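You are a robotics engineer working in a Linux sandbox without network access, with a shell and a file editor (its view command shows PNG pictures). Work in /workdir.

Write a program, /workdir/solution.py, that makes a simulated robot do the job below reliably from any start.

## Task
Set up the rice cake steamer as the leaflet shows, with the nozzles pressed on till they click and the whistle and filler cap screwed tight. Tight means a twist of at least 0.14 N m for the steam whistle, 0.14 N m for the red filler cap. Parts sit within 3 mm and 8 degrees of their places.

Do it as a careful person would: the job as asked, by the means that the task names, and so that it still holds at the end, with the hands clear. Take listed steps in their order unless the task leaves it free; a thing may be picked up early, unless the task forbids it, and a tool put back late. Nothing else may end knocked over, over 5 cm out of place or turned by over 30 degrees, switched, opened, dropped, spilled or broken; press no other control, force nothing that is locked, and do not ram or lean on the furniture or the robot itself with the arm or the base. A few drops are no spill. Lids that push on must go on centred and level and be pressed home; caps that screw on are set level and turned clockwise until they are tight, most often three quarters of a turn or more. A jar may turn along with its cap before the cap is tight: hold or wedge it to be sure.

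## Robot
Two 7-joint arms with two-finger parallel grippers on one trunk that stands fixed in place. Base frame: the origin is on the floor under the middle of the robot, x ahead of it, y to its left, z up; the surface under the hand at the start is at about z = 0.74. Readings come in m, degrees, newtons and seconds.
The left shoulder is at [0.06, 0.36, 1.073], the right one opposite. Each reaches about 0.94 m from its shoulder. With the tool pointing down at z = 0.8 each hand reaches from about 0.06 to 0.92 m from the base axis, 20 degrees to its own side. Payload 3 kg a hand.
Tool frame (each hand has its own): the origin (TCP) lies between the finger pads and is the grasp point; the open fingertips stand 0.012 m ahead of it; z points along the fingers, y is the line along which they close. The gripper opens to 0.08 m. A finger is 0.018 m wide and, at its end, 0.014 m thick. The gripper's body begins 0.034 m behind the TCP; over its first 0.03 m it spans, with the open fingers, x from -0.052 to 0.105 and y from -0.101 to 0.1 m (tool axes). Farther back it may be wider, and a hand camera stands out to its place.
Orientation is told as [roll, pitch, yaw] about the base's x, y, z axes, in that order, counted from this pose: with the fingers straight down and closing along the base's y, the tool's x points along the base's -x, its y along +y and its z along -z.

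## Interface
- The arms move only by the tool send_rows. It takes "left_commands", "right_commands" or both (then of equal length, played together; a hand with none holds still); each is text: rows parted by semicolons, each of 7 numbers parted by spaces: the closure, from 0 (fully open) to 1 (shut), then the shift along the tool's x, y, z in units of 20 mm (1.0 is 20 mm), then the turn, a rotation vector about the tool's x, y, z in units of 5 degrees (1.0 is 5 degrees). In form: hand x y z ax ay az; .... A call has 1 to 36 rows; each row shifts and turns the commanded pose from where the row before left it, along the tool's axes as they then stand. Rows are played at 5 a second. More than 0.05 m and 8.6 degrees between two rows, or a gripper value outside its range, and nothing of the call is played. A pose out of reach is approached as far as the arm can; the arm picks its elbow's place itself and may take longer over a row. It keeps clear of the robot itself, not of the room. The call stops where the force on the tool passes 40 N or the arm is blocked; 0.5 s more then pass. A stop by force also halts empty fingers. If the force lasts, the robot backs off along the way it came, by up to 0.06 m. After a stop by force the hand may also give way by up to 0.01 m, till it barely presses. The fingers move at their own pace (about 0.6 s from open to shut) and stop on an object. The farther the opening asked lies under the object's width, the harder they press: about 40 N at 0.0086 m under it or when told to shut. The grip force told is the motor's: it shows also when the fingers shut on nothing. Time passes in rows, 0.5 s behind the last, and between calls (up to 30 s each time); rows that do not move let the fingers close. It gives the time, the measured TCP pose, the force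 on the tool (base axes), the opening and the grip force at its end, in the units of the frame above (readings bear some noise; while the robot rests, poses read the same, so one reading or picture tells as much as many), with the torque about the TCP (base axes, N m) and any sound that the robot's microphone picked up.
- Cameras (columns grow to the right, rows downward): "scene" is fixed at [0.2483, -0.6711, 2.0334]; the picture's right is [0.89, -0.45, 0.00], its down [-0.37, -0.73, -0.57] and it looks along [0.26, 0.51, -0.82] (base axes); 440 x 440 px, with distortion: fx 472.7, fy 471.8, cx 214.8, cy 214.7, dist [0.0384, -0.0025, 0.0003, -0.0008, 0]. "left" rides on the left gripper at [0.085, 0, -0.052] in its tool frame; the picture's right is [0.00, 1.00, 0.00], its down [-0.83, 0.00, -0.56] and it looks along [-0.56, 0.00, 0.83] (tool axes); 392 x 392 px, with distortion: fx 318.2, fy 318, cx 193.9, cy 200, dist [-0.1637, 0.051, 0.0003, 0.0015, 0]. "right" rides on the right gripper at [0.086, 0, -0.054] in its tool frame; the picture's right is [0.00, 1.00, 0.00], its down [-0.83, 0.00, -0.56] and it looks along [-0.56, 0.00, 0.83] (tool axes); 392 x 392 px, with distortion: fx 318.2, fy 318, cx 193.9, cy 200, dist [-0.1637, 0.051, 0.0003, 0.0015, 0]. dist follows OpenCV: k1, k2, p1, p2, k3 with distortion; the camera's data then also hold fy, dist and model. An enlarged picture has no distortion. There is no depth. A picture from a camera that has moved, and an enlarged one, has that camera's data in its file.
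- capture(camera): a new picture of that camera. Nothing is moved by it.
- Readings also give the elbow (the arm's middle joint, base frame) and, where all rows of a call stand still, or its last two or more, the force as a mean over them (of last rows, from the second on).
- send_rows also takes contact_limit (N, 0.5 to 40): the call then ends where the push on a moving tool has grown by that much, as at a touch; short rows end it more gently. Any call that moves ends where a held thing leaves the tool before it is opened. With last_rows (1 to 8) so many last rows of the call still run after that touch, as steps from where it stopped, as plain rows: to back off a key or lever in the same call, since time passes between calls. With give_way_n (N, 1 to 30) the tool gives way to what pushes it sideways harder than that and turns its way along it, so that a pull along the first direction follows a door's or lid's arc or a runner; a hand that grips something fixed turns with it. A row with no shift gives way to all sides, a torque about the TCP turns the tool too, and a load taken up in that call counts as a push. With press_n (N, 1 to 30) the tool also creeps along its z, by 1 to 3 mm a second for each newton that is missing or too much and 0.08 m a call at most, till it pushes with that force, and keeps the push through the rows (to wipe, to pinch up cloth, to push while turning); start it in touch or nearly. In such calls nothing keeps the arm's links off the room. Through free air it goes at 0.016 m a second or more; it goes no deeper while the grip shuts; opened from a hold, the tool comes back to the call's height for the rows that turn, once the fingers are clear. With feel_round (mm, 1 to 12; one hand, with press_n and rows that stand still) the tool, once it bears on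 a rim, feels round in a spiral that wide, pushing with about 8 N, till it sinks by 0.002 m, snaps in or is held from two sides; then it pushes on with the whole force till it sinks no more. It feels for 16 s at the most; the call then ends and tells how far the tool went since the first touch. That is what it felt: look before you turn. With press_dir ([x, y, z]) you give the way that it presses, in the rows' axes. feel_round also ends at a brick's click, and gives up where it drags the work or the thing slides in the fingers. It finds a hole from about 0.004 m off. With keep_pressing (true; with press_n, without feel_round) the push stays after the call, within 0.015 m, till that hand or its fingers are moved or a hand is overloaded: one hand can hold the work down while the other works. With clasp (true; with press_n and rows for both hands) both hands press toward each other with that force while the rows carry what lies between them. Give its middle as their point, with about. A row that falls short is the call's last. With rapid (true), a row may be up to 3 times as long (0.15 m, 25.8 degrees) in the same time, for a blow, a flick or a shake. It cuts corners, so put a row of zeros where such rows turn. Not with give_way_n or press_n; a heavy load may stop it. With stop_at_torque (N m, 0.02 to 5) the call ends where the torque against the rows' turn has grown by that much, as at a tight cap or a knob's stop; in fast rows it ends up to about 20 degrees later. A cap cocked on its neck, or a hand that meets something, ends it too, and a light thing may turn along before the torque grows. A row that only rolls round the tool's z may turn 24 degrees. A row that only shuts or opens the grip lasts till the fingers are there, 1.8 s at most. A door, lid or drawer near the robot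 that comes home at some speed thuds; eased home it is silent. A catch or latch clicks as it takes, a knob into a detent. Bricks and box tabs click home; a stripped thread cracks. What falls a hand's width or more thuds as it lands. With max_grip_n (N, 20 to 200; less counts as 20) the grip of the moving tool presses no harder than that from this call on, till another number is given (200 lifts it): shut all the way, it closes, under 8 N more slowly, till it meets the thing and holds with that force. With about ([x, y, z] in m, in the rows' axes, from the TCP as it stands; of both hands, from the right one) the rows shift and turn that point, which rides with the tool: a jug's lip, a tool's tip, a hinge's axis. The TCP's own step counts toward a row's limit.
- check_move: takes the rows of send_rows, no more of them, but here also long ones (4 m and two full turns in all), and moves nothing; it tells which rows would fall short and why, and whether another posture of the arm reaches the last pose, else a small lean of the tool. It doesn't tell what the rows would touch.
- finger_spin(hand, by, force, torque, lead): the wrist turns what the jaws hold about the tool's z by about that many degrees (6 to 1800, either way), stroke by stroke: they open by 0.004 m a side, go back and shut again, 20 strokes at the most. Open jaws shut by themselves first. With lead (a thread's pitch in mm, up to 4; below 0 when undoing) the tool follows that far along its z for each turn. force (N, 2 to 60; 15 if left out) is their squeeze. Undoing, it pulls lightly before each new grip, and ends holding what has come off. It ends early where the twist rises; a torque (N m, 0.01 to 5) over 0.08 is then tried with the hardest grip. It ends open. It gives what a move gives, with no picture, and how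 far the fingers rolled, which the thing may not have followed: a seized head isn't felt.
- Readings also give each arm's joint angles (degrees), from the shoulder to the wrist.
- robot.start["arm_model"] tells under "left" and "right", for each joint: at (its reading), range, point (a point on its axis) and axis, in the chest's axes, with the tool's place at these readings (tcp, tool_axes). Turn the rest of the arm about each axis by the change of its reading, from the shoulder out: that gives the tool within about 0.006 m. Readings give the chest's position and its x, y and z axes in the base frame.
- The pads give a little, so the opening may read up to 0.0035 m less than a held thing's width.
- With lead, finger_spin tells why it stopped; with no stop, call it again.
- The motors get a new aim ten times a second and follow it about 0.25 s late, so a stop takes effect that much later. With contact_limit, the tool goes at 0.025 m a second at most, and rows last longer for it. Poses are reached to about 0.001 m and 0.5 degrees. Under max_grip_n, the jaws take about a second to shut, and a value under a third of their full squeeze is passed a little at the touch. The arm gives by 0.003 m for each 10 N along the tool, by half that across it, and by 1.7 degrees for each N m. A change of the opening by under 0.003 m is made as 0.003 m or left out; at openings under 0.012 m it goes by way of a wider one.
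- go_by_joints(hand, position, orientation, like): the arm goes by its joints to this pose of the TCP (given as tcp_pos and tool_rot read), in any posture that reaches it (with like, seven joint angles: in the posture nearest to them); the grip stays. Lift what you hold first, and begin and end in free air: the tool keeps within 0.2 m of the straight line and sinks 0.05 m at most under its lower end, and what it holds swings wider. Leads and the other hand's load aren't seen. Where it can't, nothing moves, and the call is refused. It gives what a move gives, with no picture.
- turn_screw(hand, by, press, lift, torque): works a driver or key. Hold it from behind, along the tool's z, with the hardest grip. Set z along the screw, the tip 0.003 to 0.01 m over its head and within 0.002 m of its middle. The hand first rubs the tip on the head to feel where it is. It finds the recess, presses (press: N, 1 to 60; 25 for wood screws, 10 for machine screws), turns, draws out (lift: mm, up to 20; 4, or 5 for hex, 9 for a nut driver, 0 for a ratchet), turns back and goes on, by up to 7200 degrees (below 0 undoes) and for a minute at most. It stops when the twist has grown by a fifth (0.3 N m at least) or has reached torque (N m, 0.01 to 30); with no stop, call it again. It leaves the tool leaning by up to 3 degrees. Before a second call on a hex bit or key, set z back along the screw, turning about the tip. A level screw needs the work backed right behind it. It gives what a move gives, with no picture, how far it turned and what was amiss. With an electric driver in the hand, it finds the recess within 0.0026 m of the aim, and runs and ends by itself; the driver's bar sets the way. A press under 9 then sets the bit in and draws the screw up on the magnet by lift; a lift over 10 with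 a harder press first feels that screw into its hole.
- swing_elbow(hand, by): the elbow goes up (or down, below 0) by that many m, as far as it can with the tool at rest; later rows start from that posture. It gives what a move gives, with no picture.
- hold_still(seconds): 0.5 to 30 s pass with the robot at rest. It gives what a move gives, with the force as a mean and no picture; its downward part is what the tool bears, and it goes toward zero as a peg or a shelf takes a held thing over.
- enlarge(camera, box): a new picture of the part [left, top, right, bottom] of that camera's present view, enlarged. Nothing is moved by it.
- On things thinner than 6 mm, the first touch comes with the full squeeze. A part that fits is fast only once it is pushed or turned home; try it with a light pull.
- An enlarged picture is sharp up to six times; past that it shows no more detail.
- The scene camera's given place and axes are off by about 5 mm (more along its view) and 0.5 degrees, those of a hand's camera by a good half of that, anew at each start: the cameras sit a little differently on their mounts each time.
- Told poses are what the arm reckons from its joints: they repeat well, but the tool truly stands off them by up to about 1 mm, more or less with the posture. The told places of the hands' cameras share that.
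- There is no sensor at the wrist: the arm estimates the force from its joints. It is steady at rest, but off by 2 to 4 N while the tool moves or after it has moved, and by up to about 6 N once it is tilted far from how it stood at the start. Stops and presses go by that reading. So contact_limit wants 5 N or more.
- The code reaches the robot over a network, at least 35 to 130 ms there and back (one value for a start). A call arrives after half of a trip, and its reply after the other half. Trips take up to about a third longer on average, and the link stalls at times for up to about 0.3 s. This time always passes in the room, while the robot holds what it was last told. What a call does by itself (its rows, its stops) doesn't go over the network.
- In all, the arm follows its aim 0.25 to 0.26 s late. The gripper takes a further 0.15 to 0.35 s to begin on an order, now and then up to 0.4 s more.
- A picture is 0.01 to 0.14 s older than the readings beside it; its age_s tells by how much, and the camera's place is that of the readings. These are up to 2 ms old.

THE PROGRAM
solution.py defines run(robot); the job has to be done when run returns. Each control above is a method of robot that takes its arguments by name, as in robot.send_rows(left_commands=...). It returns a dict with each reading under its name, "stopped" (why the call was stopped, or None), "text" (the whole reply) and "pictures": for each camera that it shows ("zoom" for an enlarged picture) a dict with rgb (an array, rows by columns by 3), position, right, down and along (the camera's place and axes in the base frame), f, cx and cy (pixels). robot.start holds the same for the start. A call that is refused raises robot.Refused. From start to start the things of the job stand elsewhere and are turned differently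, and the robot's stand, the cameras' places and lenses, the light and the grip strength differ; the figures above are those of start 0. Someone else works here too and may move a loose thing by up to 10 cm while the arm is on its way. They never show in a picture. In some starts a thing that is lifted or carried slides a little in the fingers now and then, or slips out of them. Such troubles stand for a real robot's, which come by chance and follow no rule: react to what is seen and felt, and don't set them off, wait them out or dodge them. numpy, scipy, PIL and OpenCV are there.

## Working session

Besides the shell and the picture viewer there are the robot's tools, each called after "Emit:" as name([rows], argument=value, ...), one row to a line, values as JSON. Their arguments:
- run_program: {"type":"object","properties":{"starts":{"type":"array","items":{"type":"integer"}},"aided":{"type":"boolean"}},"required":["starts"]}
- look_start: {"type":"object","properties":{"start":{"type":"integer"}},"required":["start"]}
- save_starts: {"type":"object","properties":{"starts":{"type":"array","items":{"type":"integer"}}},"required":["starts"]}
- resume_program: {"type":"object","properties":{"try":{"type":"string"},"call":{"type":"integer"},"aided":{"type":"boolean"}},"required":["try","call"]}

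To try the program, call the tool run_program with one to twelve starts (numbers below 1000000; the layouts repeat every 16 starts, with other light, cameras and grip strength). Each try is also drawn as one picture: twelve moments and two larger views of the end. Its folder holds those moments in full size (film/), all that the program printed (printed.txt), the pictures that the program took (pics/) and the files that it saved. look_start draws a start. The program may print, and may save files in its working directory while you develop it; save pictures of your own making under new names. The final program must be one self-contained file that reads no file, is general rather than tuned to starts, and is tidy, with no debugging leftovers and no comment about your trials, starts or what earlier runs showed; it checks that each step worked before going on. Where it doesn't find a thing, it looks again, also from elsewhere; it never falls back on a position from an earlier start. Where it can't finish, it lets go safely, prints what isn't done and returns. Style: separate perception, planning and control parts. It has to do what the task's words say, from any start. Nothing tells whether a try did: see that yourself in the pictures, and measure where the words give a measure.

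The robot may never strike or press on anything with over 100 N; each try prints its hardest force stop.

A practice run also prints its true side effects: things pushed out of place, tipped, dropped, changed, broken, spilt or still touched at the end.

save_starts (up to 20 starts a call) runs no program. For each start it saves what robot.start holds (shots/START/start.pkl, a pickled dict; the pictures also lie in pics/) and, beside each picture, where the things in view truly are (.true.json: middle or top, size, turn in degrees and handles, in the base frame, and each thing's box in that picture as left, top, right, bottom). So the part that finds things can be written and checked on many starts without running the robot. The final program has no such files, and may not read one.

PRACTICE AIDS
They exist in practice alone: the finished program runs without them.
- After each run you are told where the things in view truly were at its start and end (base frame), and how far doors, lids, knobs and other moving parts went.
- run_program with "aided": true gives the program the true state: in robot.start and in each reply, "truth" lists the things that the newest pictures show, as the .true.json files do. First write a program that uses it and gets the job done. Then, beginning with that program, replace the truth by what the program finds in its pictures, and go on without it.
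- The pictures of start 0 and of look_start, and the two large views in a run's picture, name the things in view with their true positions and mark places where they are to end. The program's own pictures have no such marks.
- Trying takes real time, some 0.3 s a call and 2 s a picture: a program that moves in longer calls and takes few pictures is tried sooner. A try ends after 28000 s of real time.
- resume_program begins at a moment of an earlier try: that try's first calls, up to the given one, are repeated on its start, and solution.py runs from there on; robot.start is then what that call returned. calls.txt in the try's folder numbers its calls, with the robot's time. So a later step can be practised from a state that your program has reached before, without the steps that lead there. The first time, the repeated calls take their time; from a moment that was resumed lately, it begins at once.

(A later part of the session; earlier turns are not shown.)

Emit:
run_program(starts=[72,73,74,76,77,79,91,94])

```text
start 72: the program ran to its end; ended at 1235 s after 863 calls; force stops 0; side effects: none; picture: runs/030_start72/film.png
truly, at the start (base frame, m): steamer boiler middle [0.634, 0.158, 0.782], turned -88.0 degrees; steamer lid middle [0.683, 0.53, 0.76], turned -91.0 degrees; cake strainer middle [0.711, -0.273, 0.748], turned -47.0 degrees; bamboo mould middle [0.539, -0.037, 0.776], turned -29.0 degrees; cake strainer middle [0.858, -0.097, 0.748], turned -141.0 degrees; bamboo mould middle [0.795, 0.155, 0.776], turned -23.0 degrees; cake strainer middle [0.639, -0.313, 0.748], turned 159.0 degrees; bamboo mould middle [0.528, -0.182, 0.776], turned -164.0 degrees; cake strainer middle [0.807, -0.108, 0.748], turned 27.0 degrees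; bamboo mould middle [0.434, -0.234, 0.776], turned -78.0 degrees; cake pusher middle [0.663, -0.243, 0.803], turned -93.0 degrees; steam nozzle middle [0.507, 0.062, 0.749], turned -100.0 degrees; steam nozzle middle [0.548, 0.391, 0.749], turned 127.0 degrees; steam nozzle middle [0.518, 0.135, 0.749], turned 69.0 degrees; steam nozzle middle [0.404, 0.216, 0.749], turned 82.0 degrees; steam whistle middle [0.765, -0.107, 0.75], turned 72.0 degrees
truly, at the end (base frame, m): steamer boiler middle [0.645, -0.069, 0.782], turned -88.0 degrees; steamer lid middle [0.645, -0.069, 0.837], turned 92.0 degrees; bamboo mould middle [0.679, -0.157, 0.868], turned 109.0 degrees; cake strainer middle [0.675, -0.038, 0.848], turned -169.0 degrees; bamboo mould middle [0.678, -0.099, 0.868], turned -34.0 degrees; cake strainer middle [0.679, -0.157, 0.848], turned -16.0 degrees; bamboo mould middle [0.675, -0.038, 0.868], turned -61.0 degrees; cake pusher middle [0.604, 0.038, 0.887], turned 157.0 degrees; steam nozzle middle [0.675, -0.038, 0.837], turned 157.0 degrees; steam nozzle middle [0.673, 0.022, 0.837], turned -114.0 degrees; steam nozzle middle [0.678, -0.098, 0.837], turned -143.0 degrees; steam nozzle middle [0.68, -0.158, 0.837], turned 74.0 degrees; steam whistle middle [0.609, -0.015, 0.858], turned 93.0 degrees; red filler cap middle [0.615, -0.16, 0.835], turned 44.0 degrees
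Trouble with the lid: the lid lies askew in the fingers.
Trouble with the mould: the right arm did not get through (stopped in row 4 (right hand): the held thing left the tool; the commanded pose is now the measured one).
Trouble with the mould: the right arm did not get through (stopped in row 13 (right hand): the held thing left the tool; the commanded pose is now the measured one).
The steamer is set up.

start 73: the program ran to its end; ended at 959 s after 600 calls; force stops 0; side effects: none; picture: runs/030_start73/film.png
truly, at the start (base frame, m): steamer boiler middle [0.556, 0.111, 0.782], turned -175.0 degrees; steamer lid middle [0.738, 0.423, 0.76], turned 76.0 degrees; cake strainer middle [0.587, -0.452, 0.748], turned 12.0 degrees; bamboo mould middle [0.519, -0.339, 0.776], turned 168.0 degrees; cake strainer middle [0.602, -0.166, 0.748], turned -77.0 degrees; bamboo mould middle [0.844, -0.397, 0.776], turned -7.0 degrees; cake strainer middle [0.771, -0.244, 0.748], turned -40.0 degrees; bamboo mould middle [0.339, -0.121, 0.776], turned 39.0 degrees; cake strainer middle [0.683, -0.426, 0.748], turned -165.0 degrees; bamboo mould middle [0.817, -0.314, 0.776], turned -108.0 degrees; cake pusher middle [0.665, -0.36, 0.803], turned -101.0 degrees; steam nozzle middle [0.589, 0.346, 0.749], turned 135.0 degrees; steam nozzle middle [0.509, 0.236, 0.749], turned -124.0 degrees; steam nozzle middle [0.432, 0.44, 0.749], turned -51.0 degrees; steam nozzle middle [0.515, 0.341, 0.749], turned 5.0 degrees; steam whistle middle [0.482, -0.06, 0.75], turned 48.0 degrees
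truly, at the end (base frame, m): steamer boiler middle [0.556, 0.111, 0.782], turned -175.0 degrees; steamer lid middle [0.556, 0.112, 0.837], turned -175.0 degrees; bamboo mould middle [0.523, 0.142, 0.868], turned 5.0 degrees; cake strainer middle [0.642, 0.152, 0.848], turned -103.0 degrees; bamboo mould middle [0.464, 0.137, 0.868], turned -108.0 degrees; cake strainer middle [0.523, 0.141, 0.848], turned -20.0 degrees; bamboo mould middle [0.583, 0.147, 0.868], turned -107.0 degrees; cake pusher middle [0.451, 0.066, 0.887], turned -41.0 degrees; steam nozzle middle [0.643, 0.151, 0.837], turned -176.0 degrees; steam nozzle middle [0.463, 0.135, 0.838], turned 153.0 degrees; steam nozzle middle [0.523, 0.141, 0.837], turned -133.0 degrees; steam nozzle middle [0.583, 0.146, 0.837], turned -65.0 degrees; steam whistle middle [0.504, 0.073, 0.858], turned -48.0 degrees; red filler cap middle [0.648, 0.087, 0.835], turned 82.0 degrees
The steamer is set up.

start 74: the program ran to its end; ended at 1094 s after 721 calls; force stops 1, the hardest at 40 N; side effects: none; picture: runs/030_start74/film.png
truly, at the start (base frame, m): steamer boiler middle [0.66, 0.002, 0.782], turned -90.0 degrees; steamer lid middle [0.818, 0.38, 0.76], turned 50.0 degrees; cake strainer middle [0.478, -0.015, 0.748], turned -4.0 degrees; bamboo mould middle [0.799, -0.161, 0.776], turned -36.0 degrees; cake strainer middle [0.613, -0.515, 0.748], turned 62.0 degrees; bamboo mould middle [0.48, -0.197, 0.776], turned -18.0 degrees; cake strainer middle [0.616, -0.206, 0.748], turned -143.0 degrees; bamboo mould middle [0.809, -0.341, 0.776], turned 0.0 degrees; cake strainer middle [0.801, -0.41, 0.748], turned 155.0 degrees; bamboo mould middle [0.456, -0.102, 0.776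], turned -12.0 degrees; cake pusher middle [0.708, -0.403, 0.803], turned -89.0 degrees; steam nozzle middle [0.793, 0.095, 0.749], turned -108.0 degrees; steam nozzle middle [0.598, 0.277, 0.749], turned 38.0 degrees; steam nozzle middle [0.562, 0.394, 0.749], turned -27.0 degrees; steam nozzle middle [0.392, 0.168, 0.749], turned 52.0 degrees; steam whistle middle [0.878, -0.275, 0.75], turned 51.0 degrees
truly, at the end (base frame, m): steamer boiler middle [0.659, 0.002, 0.782], turned -90.0 degrees; steamer lid middle [0.659, 0.002, 0.837], turned 90.0 degrees; cake strainer middle [0.69, -0.028, 0.848], turned 56.0 degrees; bamboo mould middle [0.69, 0.094, 0.868], turned 72.0 degrees; bamboo mould middle [0.689, 0.033, 0.868], turned -33.0 degrees; bamboo mould middle [0.69, -0.088, 0.868], turned 68.0 degrees; bamboo mould middle [0.69, -0.028, 0.868], turned -34.0 degrees; cake pusher middle [0.621, 0.11, 0.887], turned 123.0 degrees; steam nozzle middle [0.69, 0.092, 0.837], turned 5.0 degrees; steam nozzle middle [0.691, -0.028, 0.837], turned 40.0 degrees; steam nozzle middle [0.69, 0.032, 0.837], turned 93.0 degrees; steam whistle middle [0.624, 0.057, 0.858], turned 90.0 degrees; red filler cap middle [0.626, -0.088, 0.835], turned 158.0 degrees
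Trouble with the pusher: the pusher does not sit where it should.
The steamer is set up.

start 76: the program ran to its end; ended at 1256 s after 681 calls; force stops 0; side effects: none; picture: runs/030_start76/film.png
truly, at the start (base frame, m): steamer boiler middle [0.606, 0.113, 0.782], turned -92.0 degrees; steamer lid middle [0.85, 0.439, 0.76], turned 170.0 degrees; cake strainer middle [0.538, -0.161, 0.748], turned -35.0 degrees; bamboo mould middle [0.483, 0.005, 0.776], turned 17.0 degrees; cake strainer middle [0.896, -0.221, 0.748], turned 136.0 degrees; bamboo mould middle [0.818, -0.34, 0.776], turned 174.0 degrees; cake strainer middle [0.726, -0.248, 0.753], turned -141.0 degrees; bamboo mould middle [0.363, -0.238, 0.776], turned 178.0 degrees; cake strainer middle [0.796, -0.257, 0.748], turned 155.0 degrees; bamboo mould middle [0.746, -0.365, 0.776], turned -23.0 degrees; cake pusher middle [0.667, -0.302, 0.803], turned -93.0 degrees; steam nozzle middle [0.632, 0.356, 0.749], turned 62.0 degrees; steam nozzle middle [0.448, 0.161, 0.749], turned -68.0 degrees; steam nozzle middle [0.485, 0.533, 0.749], turned 162.0 degrees; steam nozzle middle [0.44, 0.239, 0.749], turned 51.0 degrees; steam whistle middle [0.743, -0.041, 0.75], turned 81.0 degrees
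truly, at the end (base frame, m): steamer boiler middle [0.605, 0.114, 0.782], turned -92.0 degrees; steamer lid middle [0.604, 0.113, 0.837], turned 88.0 degrees; bamboo mould middle [0.635, 0.081, 0.868], turned -20.0 degrees; bamboo mould middle [0.636, 0.141, 0.868], turned 132.0 degrees; bamboo mould middle [0.639, 0.2, 0.868], turned 40.0 degrees; bamboo mould middle [0.632, 0.021, 0.868], turned -167.0 degrees; cake pusher middle [0.573, 0.222, 0.887], turned 37.0 degrees; steam nozzle middle [0.632, 0.022, 0.837], turned -29.0 degrees; steam nozzle middle [0.635, 0.082, 0.837], turned 47.0 degrees; steam nozzle middle [0.637, 0.142, 0.837], turned -114.0 degrees; steam whistle middle [0.572, 0.169, 0.858], turned 154.0 degrees
The steamer is set up.

start 77: the program ran to its end; ended at 889 s after 576 calls; force stops 0; side effects: none; picture: runs/030_start77/film.png
truly, at the start (base frame, m): steamer boiler middle [0.622, -0.014, 0.782], turned -5.0 degrees; steamer lid middle [0.858, 0.341, 0.76], turned -177.0 degrees; cake strainer middle [0.883, -0.369, 0.748], turned 112.0 degrees; bamboo mould middle [0.576, -0.235, 0.776], turned -126.0 degrees; cake strainer middle [0.928, -0.301, 0.748], turned 167.0 degrees; bamboo mould middle [0.776, -0.417, 0.776], turned 173.0 degrees; cake strainer middle [0.522, -0.335, 0.748], turned 119.0 degrees; bamboo mould middle [0.584, -0.428, 0.776], turned -5.0 degrees; cake strainer middle [0.78, -0.487, 0.748], turned 165.0 degrees; bamboo mould middle [0.538, -0.535, 0.776], turned 144.0 degrees; cake pusher middle [0.687, -0.422, 0.803], turned -94.0 degrees; steam nozzle middle [0.628, 0.43, 0.749], turned 87.0 degrees; steam nozzle middle [0.568, 0.185, 0.749], turned -84.0 degrees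; steam nozzle middle [0.711, 0.461, 0.749], turned 24.0 degrees; steam nozzle middle [0.527, 0.42, 0.749], turned -63.0 degrees; steam whistle middle [0.856, -0.217, 0.75], turned -99.0 degrees
truly, at the end (base frame, m): steamer boiler middle [0.622, -0.014, 0.782], turned -5.0 degrees; steamer lid middle [0.621, -0.014, 0.837], turned 175.0 degrees; cake strainer middle [0.594, 0.021, 0.848], turned -149.0 degrees; bamboo mould middle [0.653, 0.015, 0.868], turned -147.0 degrees; cake strainer middle [0.534, 0.026, 0.848], turned 95.0 degrees; bamboo mould middle [0.712, 0.011, 0.868], turned -46.0 degrees; bamboo mould middle [0.593, 0.021, 0.868], turned 37.0 degrees; cake pusher middle [0.511, -0.039, 0.887], turned -68.0 degrees; steam nozzle middle [0.713, 0.011, 0.837], turned -83.0 degrees; steam nozzle middle [0.594, 0.021, 0.838], turned -137.0 degrees; steam nozzle middle [0.654, 0.016, 0.837], turned -170.0 degrees; steam whistle middle [0.563, -0.043, 0.858], turned -64.0 degrees; red filler cap middle [0.708, -0.054, 0.835], turned -5.0 degrees
The steamer is set up.

start 79: the program ran to its end; ended at 1012 s after 642 calls; force stops 0; side effects: none; picture: runs/030_start79/film.png
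truly, at the start (base frame, m): steamer boiler middle [0.608, 0.086, 0.782], turned -179.0 degrees; steamer lid middle [0.679, 0.566, 0.76], turned 68.0 degrees; cake strainer middle [0.588, -0.22, 0.748], turned -15.0 degrees; bamboo mould middle [0.564, -0.052, 0.776], turned 89.0 degrees; cake strainer middle [0.783, -0.203, 0.748], turned 177.0 degrees; bamboo mould middle [0.552, -0.378, 0.776], turned -147.0 degrees; cake strainer middle [0.482, -0.115, 0.748], turned -40.0 degrees; bamboo mould middle [0.412, -0.164, 0.776], turned 33.0 degrees; cake strainer middle [0.507, -0.275, 0.748], turned -2.0 degrees; bamboo mould middle [0.83, -0.27, 0.776], turned -162.0 degrees; cake pusher middle [0.666, -0.33, 0.803], turned -88.0 degrees; steam nozzle middle [0.595, 0.256, 0.749], turned 110.0 degrees; steam nozzle middle [0.701, 0.231, 0.749], turned -102.0 degrees; steam nozzle middle [0.753, 0.347, 0.749], turned -97.0 degrees; steam nozzle middle [0.588, 0.359, 0.749], turned -76.0 degrees; steam whistle middle [0.714, -0.045, 0.75], turned 44.0 degrees
truly, at the end (base frame, m): steamer boiler middle [0.608, 0.085, 0.782], turned -179.0 degrees; steamer lid middle [0.608, 0.084, 0.837], turned -179.0 degrees; bamboo mould middle [0.637, 0.116, 0.868], turned -164.0 degrees; bamboo mould middle [0.518, 0.115, 0.868], turned -12.0 degrees; bamboo mould middle [0.697, 0.117, 0.868], turned 36.0 degrees; bamboo mould middle [0.577, 0.116, 0.868], turned -102.0 degrees; cake pusher middle [0.502, 0.047, 0.887], turned 180.0 degrees; steam nozzle middle [0.578, 0.116, 0.837], turned -171.0 degrees; steam nozzle middle [0.698, 0.118, 0.837], turned -147.0 degrees; steam nozzle middle [0.638, 0.117, 0.838], turned 78.0 degrees; steam nozzle middle [0.518,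 0.115, 0.837], turned 30.0 degrees; steam whistle middle [0.554, 0.049, 0.858], turned -126.0 degrees; red filler cap middle [0.699, 0.053, 0.835], turned 135.0 degrees
The steamer is set up.

start 91: the program ran to its end; ended at 1020 s after 644 calls; force stops 0; side effects: none; picture: runs/030_start91/film.png
truly, at the start (base frame, m): steamer boiler middle [0.669, 0.195, 0.782], turned 178.0 degrees; steamer lid middle [0.764, 0.484, 0.76], turned 54.0 degrees; cake strainer middle [0.798, -0.231, 0.763], turned 54.0 degrees; bamboo mould middle [0.563, 0.034, 0.776], turned 8.0 degrees; cake strainer middle [0.582, -0.382, 0.748], turned -16.0 degrees; bamboo mould middle [0.522, -0.234, 0.776], turned 141.0 degrees; cake strainer middle [0.554, -0.047, 0.748], turned 52.0 degrees; bamboo mould middle [0.77, -0.316, 0.776], turned 40.0 degrees; cake strainer middle [0.746, -0.175, 0.748], turned 82.0 degrees; bamboo mould middle [0.885, -0.253, 0.776], turned 39.0 degrees; cake pusher middle [0.664, -0.297, 0.803], turned -79.0 degrees; steam nozzle middle [0.458, -0.006, 0.749], turned -139.0 degrees; steam nozzle middle [0.471, 0.072, 0.749], turned 121.0 degrees; steam nozzle middle [0.579, 0.326, 0.749], turned 170.0 degrees; steam nozzle middle [0.365, 0.169, 0.749], turned 29.0 degrees; steam whistle middle [0.65, 0.037, 0.75], turned 91.0 degrees
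truly, at the end (base frame, m): steamer boiler middle [0.669, 0.195, 0.782], turned 178.0 degrees; steamer lid middle [0.668, 0.194, 0.837], turned 178.0 degrees; bamboo mould middle [0.758, 0.223, 0.868], turned 8.0 degrees; bamboo mould middle [0.698, 0.225, 0.868], turned 47.0 degrees; cake strainer middle [0.698, 0.225, 0.848], turned 169.0 degrees; bamboo mould middle [0.638, 0.227, 0.868], turned 94.0 degrees; cake pusher middle [0.558, 0.162, 0.887], turned 135.0 degrees; steam nozzle middle [0.759, 0.223, 0.837], turned -81.0 degrees; steam nozzle middle [0.699, 0.225, 0.837], turned -47.0 degrees; steam nozzle middle [0.579, 0.23, 0.837], turned 135.0 degrees; steam nozzle middle [0.639, 0.228, 0.837], turned -153.0 degrees; steam whistle middle [0.612, 0.162, 0.858], turned -51.0 degrees; red filler cap middle [0.757, 0.158, 0.835], turned 160.0 degrees
The steamer is set up.

start 94: the program ran to its end; ended at 1321 s after 879 calls; force stops 0; side effects: none; picture: runs/030_start94/film.png
truly, at the start (base frame, m): steamer boiler middle [0.601, 0.155, 0.782], turned 6.0 degrees; steamer lid middle [0.766, 0.429, 0.76], turned -81.0 degrees; cake strainer middle [0.514, -0.064, 0.748], turned -117.0 degrees; bamboo mould middle [0.798, 0.064, 0.776], turned 21.0 degrees; cake strainer middle [0.589, 0.0, 0.748], turned -25.0 degrees; bamboo mould middle [0.8, -0.003, 0.776], turned 5.0 degrees; cake strainer middle [0.6, -0.135, 0.748], turned -16.0 degrees; bamboo mould middle [0.495, -0.234, 0.776], turned -132.0 degrees; cake strainer middle [0.818, -0.132, 0.748], turned -106.0 degrees; bamboo mould middle [0.81, -0.39, 0.776], turned -39.0 degrees; cake pusher middle [0.676, -0.239, 0.803], turned -95.0 degrees; steam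 nozzle middle [0.635, 0.386, 0.749], turned 1.0 degrees; steam nozzle middle [0.62, 0.477, 0.749], turned -6.0 degrees; steam nozzle middle [0.583, 0.572, 0.749], turned 56.0 degrees; steam nozzle middle [0.525, 0.359, 0.749], turned 164.0 degrees; steam whistle middle [0.791, 0.173, 0.75], turned -98.0 degrees
truly, at the end (base frame, m): steamer boiler middle [0.577, 0.151, 0.782], turned 4.0 degrees; steamer lid middle [0.576, 0.152, 0.837], turned -176.0 degrees; cake strainer middle [0.663, 0.191, 0.848], turned -7.0 degrees; bamboo mould middle [0.664, 0.19, 0.868], turned -170.0 degrees; cake strainer middle [0.543, 0.181, 0.848], turned 69.0 degrees; bamboo mould middle [0.484, 0.177, 0.868], turned 24.0 degrees; cake strainer middle [0.603, 0.186, 0.848], turned 18.0 degrees; bamboo mould middle [0.543, 0.182, 0.868], turned 111.0 degrees; cake strainer middle [0.483, 0.177, 0.848], turned 3.0 degrees; bamboo mould middle [0.603, 0.186, 0.868], turned -127.0 degrees; cake pusher middle [0.47, 0.107, 0.887], turned -42.0 degrees; steam nozzle middle [0.663, 0.191, 0.838], turned -55.0 degrees; steam nozzle middle [0.604, 0.186, 0.837], turned 148.0 degrees; steam nozzle middle [0.544, 0.181, 0.837], turned 44.0 degrees; steam nozzle middle [0.484, 0.177, 0.837], turned -86.0 degrees; steam whistle middle [0.524, 0.114, 0.858], turned 166.0 degrees
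Trouble with the whistle: the lid is not where it was.
Trouble with the whistle: the right arm did not get through (stopped in row 5 (right hand): the held thing left the tool; the commanded pose is now the measured one).
The steamer is set up.
```

```bash
cd /workdir && awk '/STATE.*lid 0/{f=1} /STATE.*cap/{exit} f' runs/030_start72/log.txt | grep -vE "w79\.|w80\." | cut -c1-210 | head -60; grep -E "SURVEY" runs/030_start72/log.txt | cut -c1-300
```

```text
STATE 54 lid 0 cpu 16 real 82
PLAN lid [682.4 529.9 760.6] t0 mount left lean0 op32 c1.5/2.9
    locate boiler [10, 11, 12] s0.74 n937 [-0.3 -2.8 -0.3](0.2 0.1 -0.0)
  #80 t73 send l n2 [700.5 529.9 829.1] [-0.2, -0.2, -90.5] F [1.6, -1.0, 2.2] w32.7/0 
    locate lid [13] s0.84 n284 [0.5 -0.8 0.4](-0.1 0.0 0.1)
  #82 t74 send l n2 [700.2 529.3 809.0] [0.0, -0.1, -90.6] F [2.1, 0.3, 2.4] w32.7/0 
  #83 t77 send l n10 contact_limit=8 [701.0 528.8 768.4] [0.1, -0.1, -90.6] F [0.7, 0.5, 3.0] w32.7/0 
    locate lid [14] s0.72 n97 [0.5 -0.2 0.1](0.1 0.3 -0.1)
    locate lid [13, 14] s0.81 n382 [0.2 -0.1 0.1](0.1 0.1 -0.1)
  #85 t78 send l n2 contact_limit=8 [701.1 528.8 768.5] [0.1, -0.1, -90.6] F [0.7, 0.5, 3.0] w32.7/0 
  #86 t80 send l n2 [701.0 528.7 768.5] [0.1, -0.1, -90.6] F [-0.7, 0.0, 5.3] w23.6/37 
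  #87 t81 send l n5 [700.9 528.6 797.9] [0.1, -0.1, -90.6] F [2.0, -2.4, -4.9] w23.6/37 
    locate_held lid [15] s0.78 n109 [-0.0 0.2 -0.5](0.5 0.1 0.1)
  #92 t87 send l n17 [650.5 160.9 886.7] [0.3, 0.9, -87.7] F [0.0, 1.3, -4.0] w23.2/37 
    locate_held lid [16] s0.28 n141 [-1.6 -0.0 -2.4](-0.2 10.0 0.0)
TROUBLE do the lid lies askew in the fingers
  #97 t94 send l n23 [635.5 606.9 788.5] [0.3, 0.3, 59.9] F [0.8, -1.1, -1.1] w23.6/37 
    locate_held lid [17] s0.50 n155 [-5.6 -0.9 1.3](-0.1 10.0 -2.1)
  #102 t97 send l n6 contact_limit=8 [630.3 603.1 783.0] [0.8, -10.2, 58.0] F [0.6, 1.6, -3.7] w23.6/37 
  #103 t98 send l n6 contact_limit=6 [631.1 604.0 769.3] [0.6, -10.1, 58.0] F [0.7, -0.8, -3.0] w23.6/37 STOP:row 5: touch
  #104 t100 send l n2 [631.2 604.0 769.5] [0.6, -10.1, 58.0] F [0.5, -0.7, -0.1] w33.4/0 
  #105 t101 send l n4 [630.4 603.2 829.3] [0.6, -10.2, 58.0] F [2.4, -0.6, 0.6] w33.4/0 
  #106 t103 send l n4 [630.5 604.0 889.7] [0.6, -10.3, 58.0] F [0.5, 0.1, 1.3] w33.4/0 
STATE 106 stock cpu 24 real 155
  #107 t106 send l n11 [358.9 501.2 1169.2] [0.1, 9.9, -0.2] F [1.6, -0.5, 1.1] w33.4/0 
  #108 t108 go_b l n1 [359.4 500.8 1169.4] [0.0, 9.8, -0.1] F [2.3, -1.6, 1.4] w33.4/0  from [ 23 -44 -33 135 -23  94   0] to [-22 -35   0 136  -4  88 -22] [359.2 500.9 1169.4]
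SURVEY 18 25 missing [] changed ['lid [642.5 598.0 760.5] t0', 'boiler [644.4 -68.4 782.5] t0', 'rack [663.2 -324.9 752.0] t0', 'strainer [625.2 -343.5 749.5] t41', 'strainer [715.1 -280.6 748.5] t0', 'pusher [
STATE 154 lid 0 cpu 39 real 209
PLAN lid [642.5 598.0 760.5] t0 mount left lean0 op32 c1.4/2.9
    locate boiler [27, 28, 29] s0.66 n889 [0.5 0.4 0.0](0.2 -0.1 -0.0)
  #180 t178 send l n2 [626.2 607.0 828.5] [-0.1, 0.0, -120.8] F [2.4, 0.2, 2.6] w31.9/0 
    locate lid [30] s0.88 n249 [1.8 -5.9 0.1](0.2 0.3 -0.4)
  #182 t179 send l n2 [629.1 600.5 808.9] [-0.1, 0.0, -120.8] F [-1.0, -1.8, 0.7] w31.9/0 
  #183 t181 send l n10 contact_limit=8 [629.1 600.7 769.2] [0.0, 0.0, -120.8] F [0.5, -1.0, 1.9] w31.9/0 
    locate lid [31] s0.74 n105 [0.5 0.2 -0.1](-0.1 -0.0 -0.1)
    locate lid [30, 31] s0.82 n355 [0.2 0.1 -0.0](-0.0 0.0 -0.0)
  #185 t182 send l n2 contact_limit=8 [629.1 600.6 769.3] [0.0, 0.0, -120.3] F [0.6, -1.0, 1.9] w31.9/0 
  #186 t184 send l n2 [629.0 600.5 769.2] [0.0, 0.0, -120.3] F [0.0, -1.2, 1.5] w23.6/37 
  #187 t186 send l n5 [628.7 600.7 799.4] [-0.2, 0.0, -120.3] F [2.0, -3.0, -3.4] w23.6/38 
    locate_held lid [32] s0.79 n114 [0.7 0.2 0.5](0.3 -0.0 0.8)
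  #192 t193 send l n27 [625.7 -69.9 889.1] [0.3, 0.3, -87.2] F [3.8, 1.9, -2.1] w23.6/37 
    locate_held lid [33] s0.81 n108 [0.0 -0.0 0.0](0.0 0.0 -0.0)
  #197 t196 send l n3 [626.6 -69.5 878.7] [0.4, 0.3, -87.2] F [1.8, 0.9, -1.7] w23.6/37 
  #198 t197 send l n4 contact_limit=8 [626.8 -69.9 866.4] [0.4, 0.3, -87.2] F [0.6, 0.4, -2.0] w23.6/37 
  #199 t198 send l n3 contact_limit=8 [626.6 -70.0 858.0] [0.3, 0.3, -87.2] F [1.9, -0.6, -1.4] w23.6/37 
  #200 t200 send l n8 contact_limit=6 [627.1 -70.3 846.6] [0.4, 0.3, -87.2] F [1.2, 0.2, -1.5] w23.6/37 STOP:row 7: touch
INSERT lid True [0.4 -0.6 0.7](-0.1 -0.0 -0.0) lean0
  #201 t202 send l n2 [627.1 -70.3 846.7] [0.4, 0.3, -87.2] F [1.0, 0.2, 1.2] w33.4/0 
  #202 t203 send l n5 [626.8 -69.7 906.9] [0.4, 0.3, -87.1] F [1.1, -1.3, 0.8] w33.4/0 
    locate lid [34] s0.88 n253 [0.1 0.5 0.8](-0.1 0.2 0.1)
SURVEY 1 8 missing [] changed []
SURVEY 18 25 missing [] changed ['lid [642.5 598.0 760.5] t0', 'boiler [644.4 -68.4 782.5] t0', 'rack [663.2 -324.9 752.0] t0', 'strainer [625.2 -343.5 749.5] t41', 'strainer [715.1 -280.6 748.5] t0', 'pusher [658.5 -413.2 799.0] t0']
SURVEY 114 121 missing [] changed ['mould [285.6 -70.6 759.0] t90', 'pusher [660.8 -413.1 799.0] t0']
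SURVEY 147 154 missing [] changed ['mould [373.4 35.1 776.0] t0']
```

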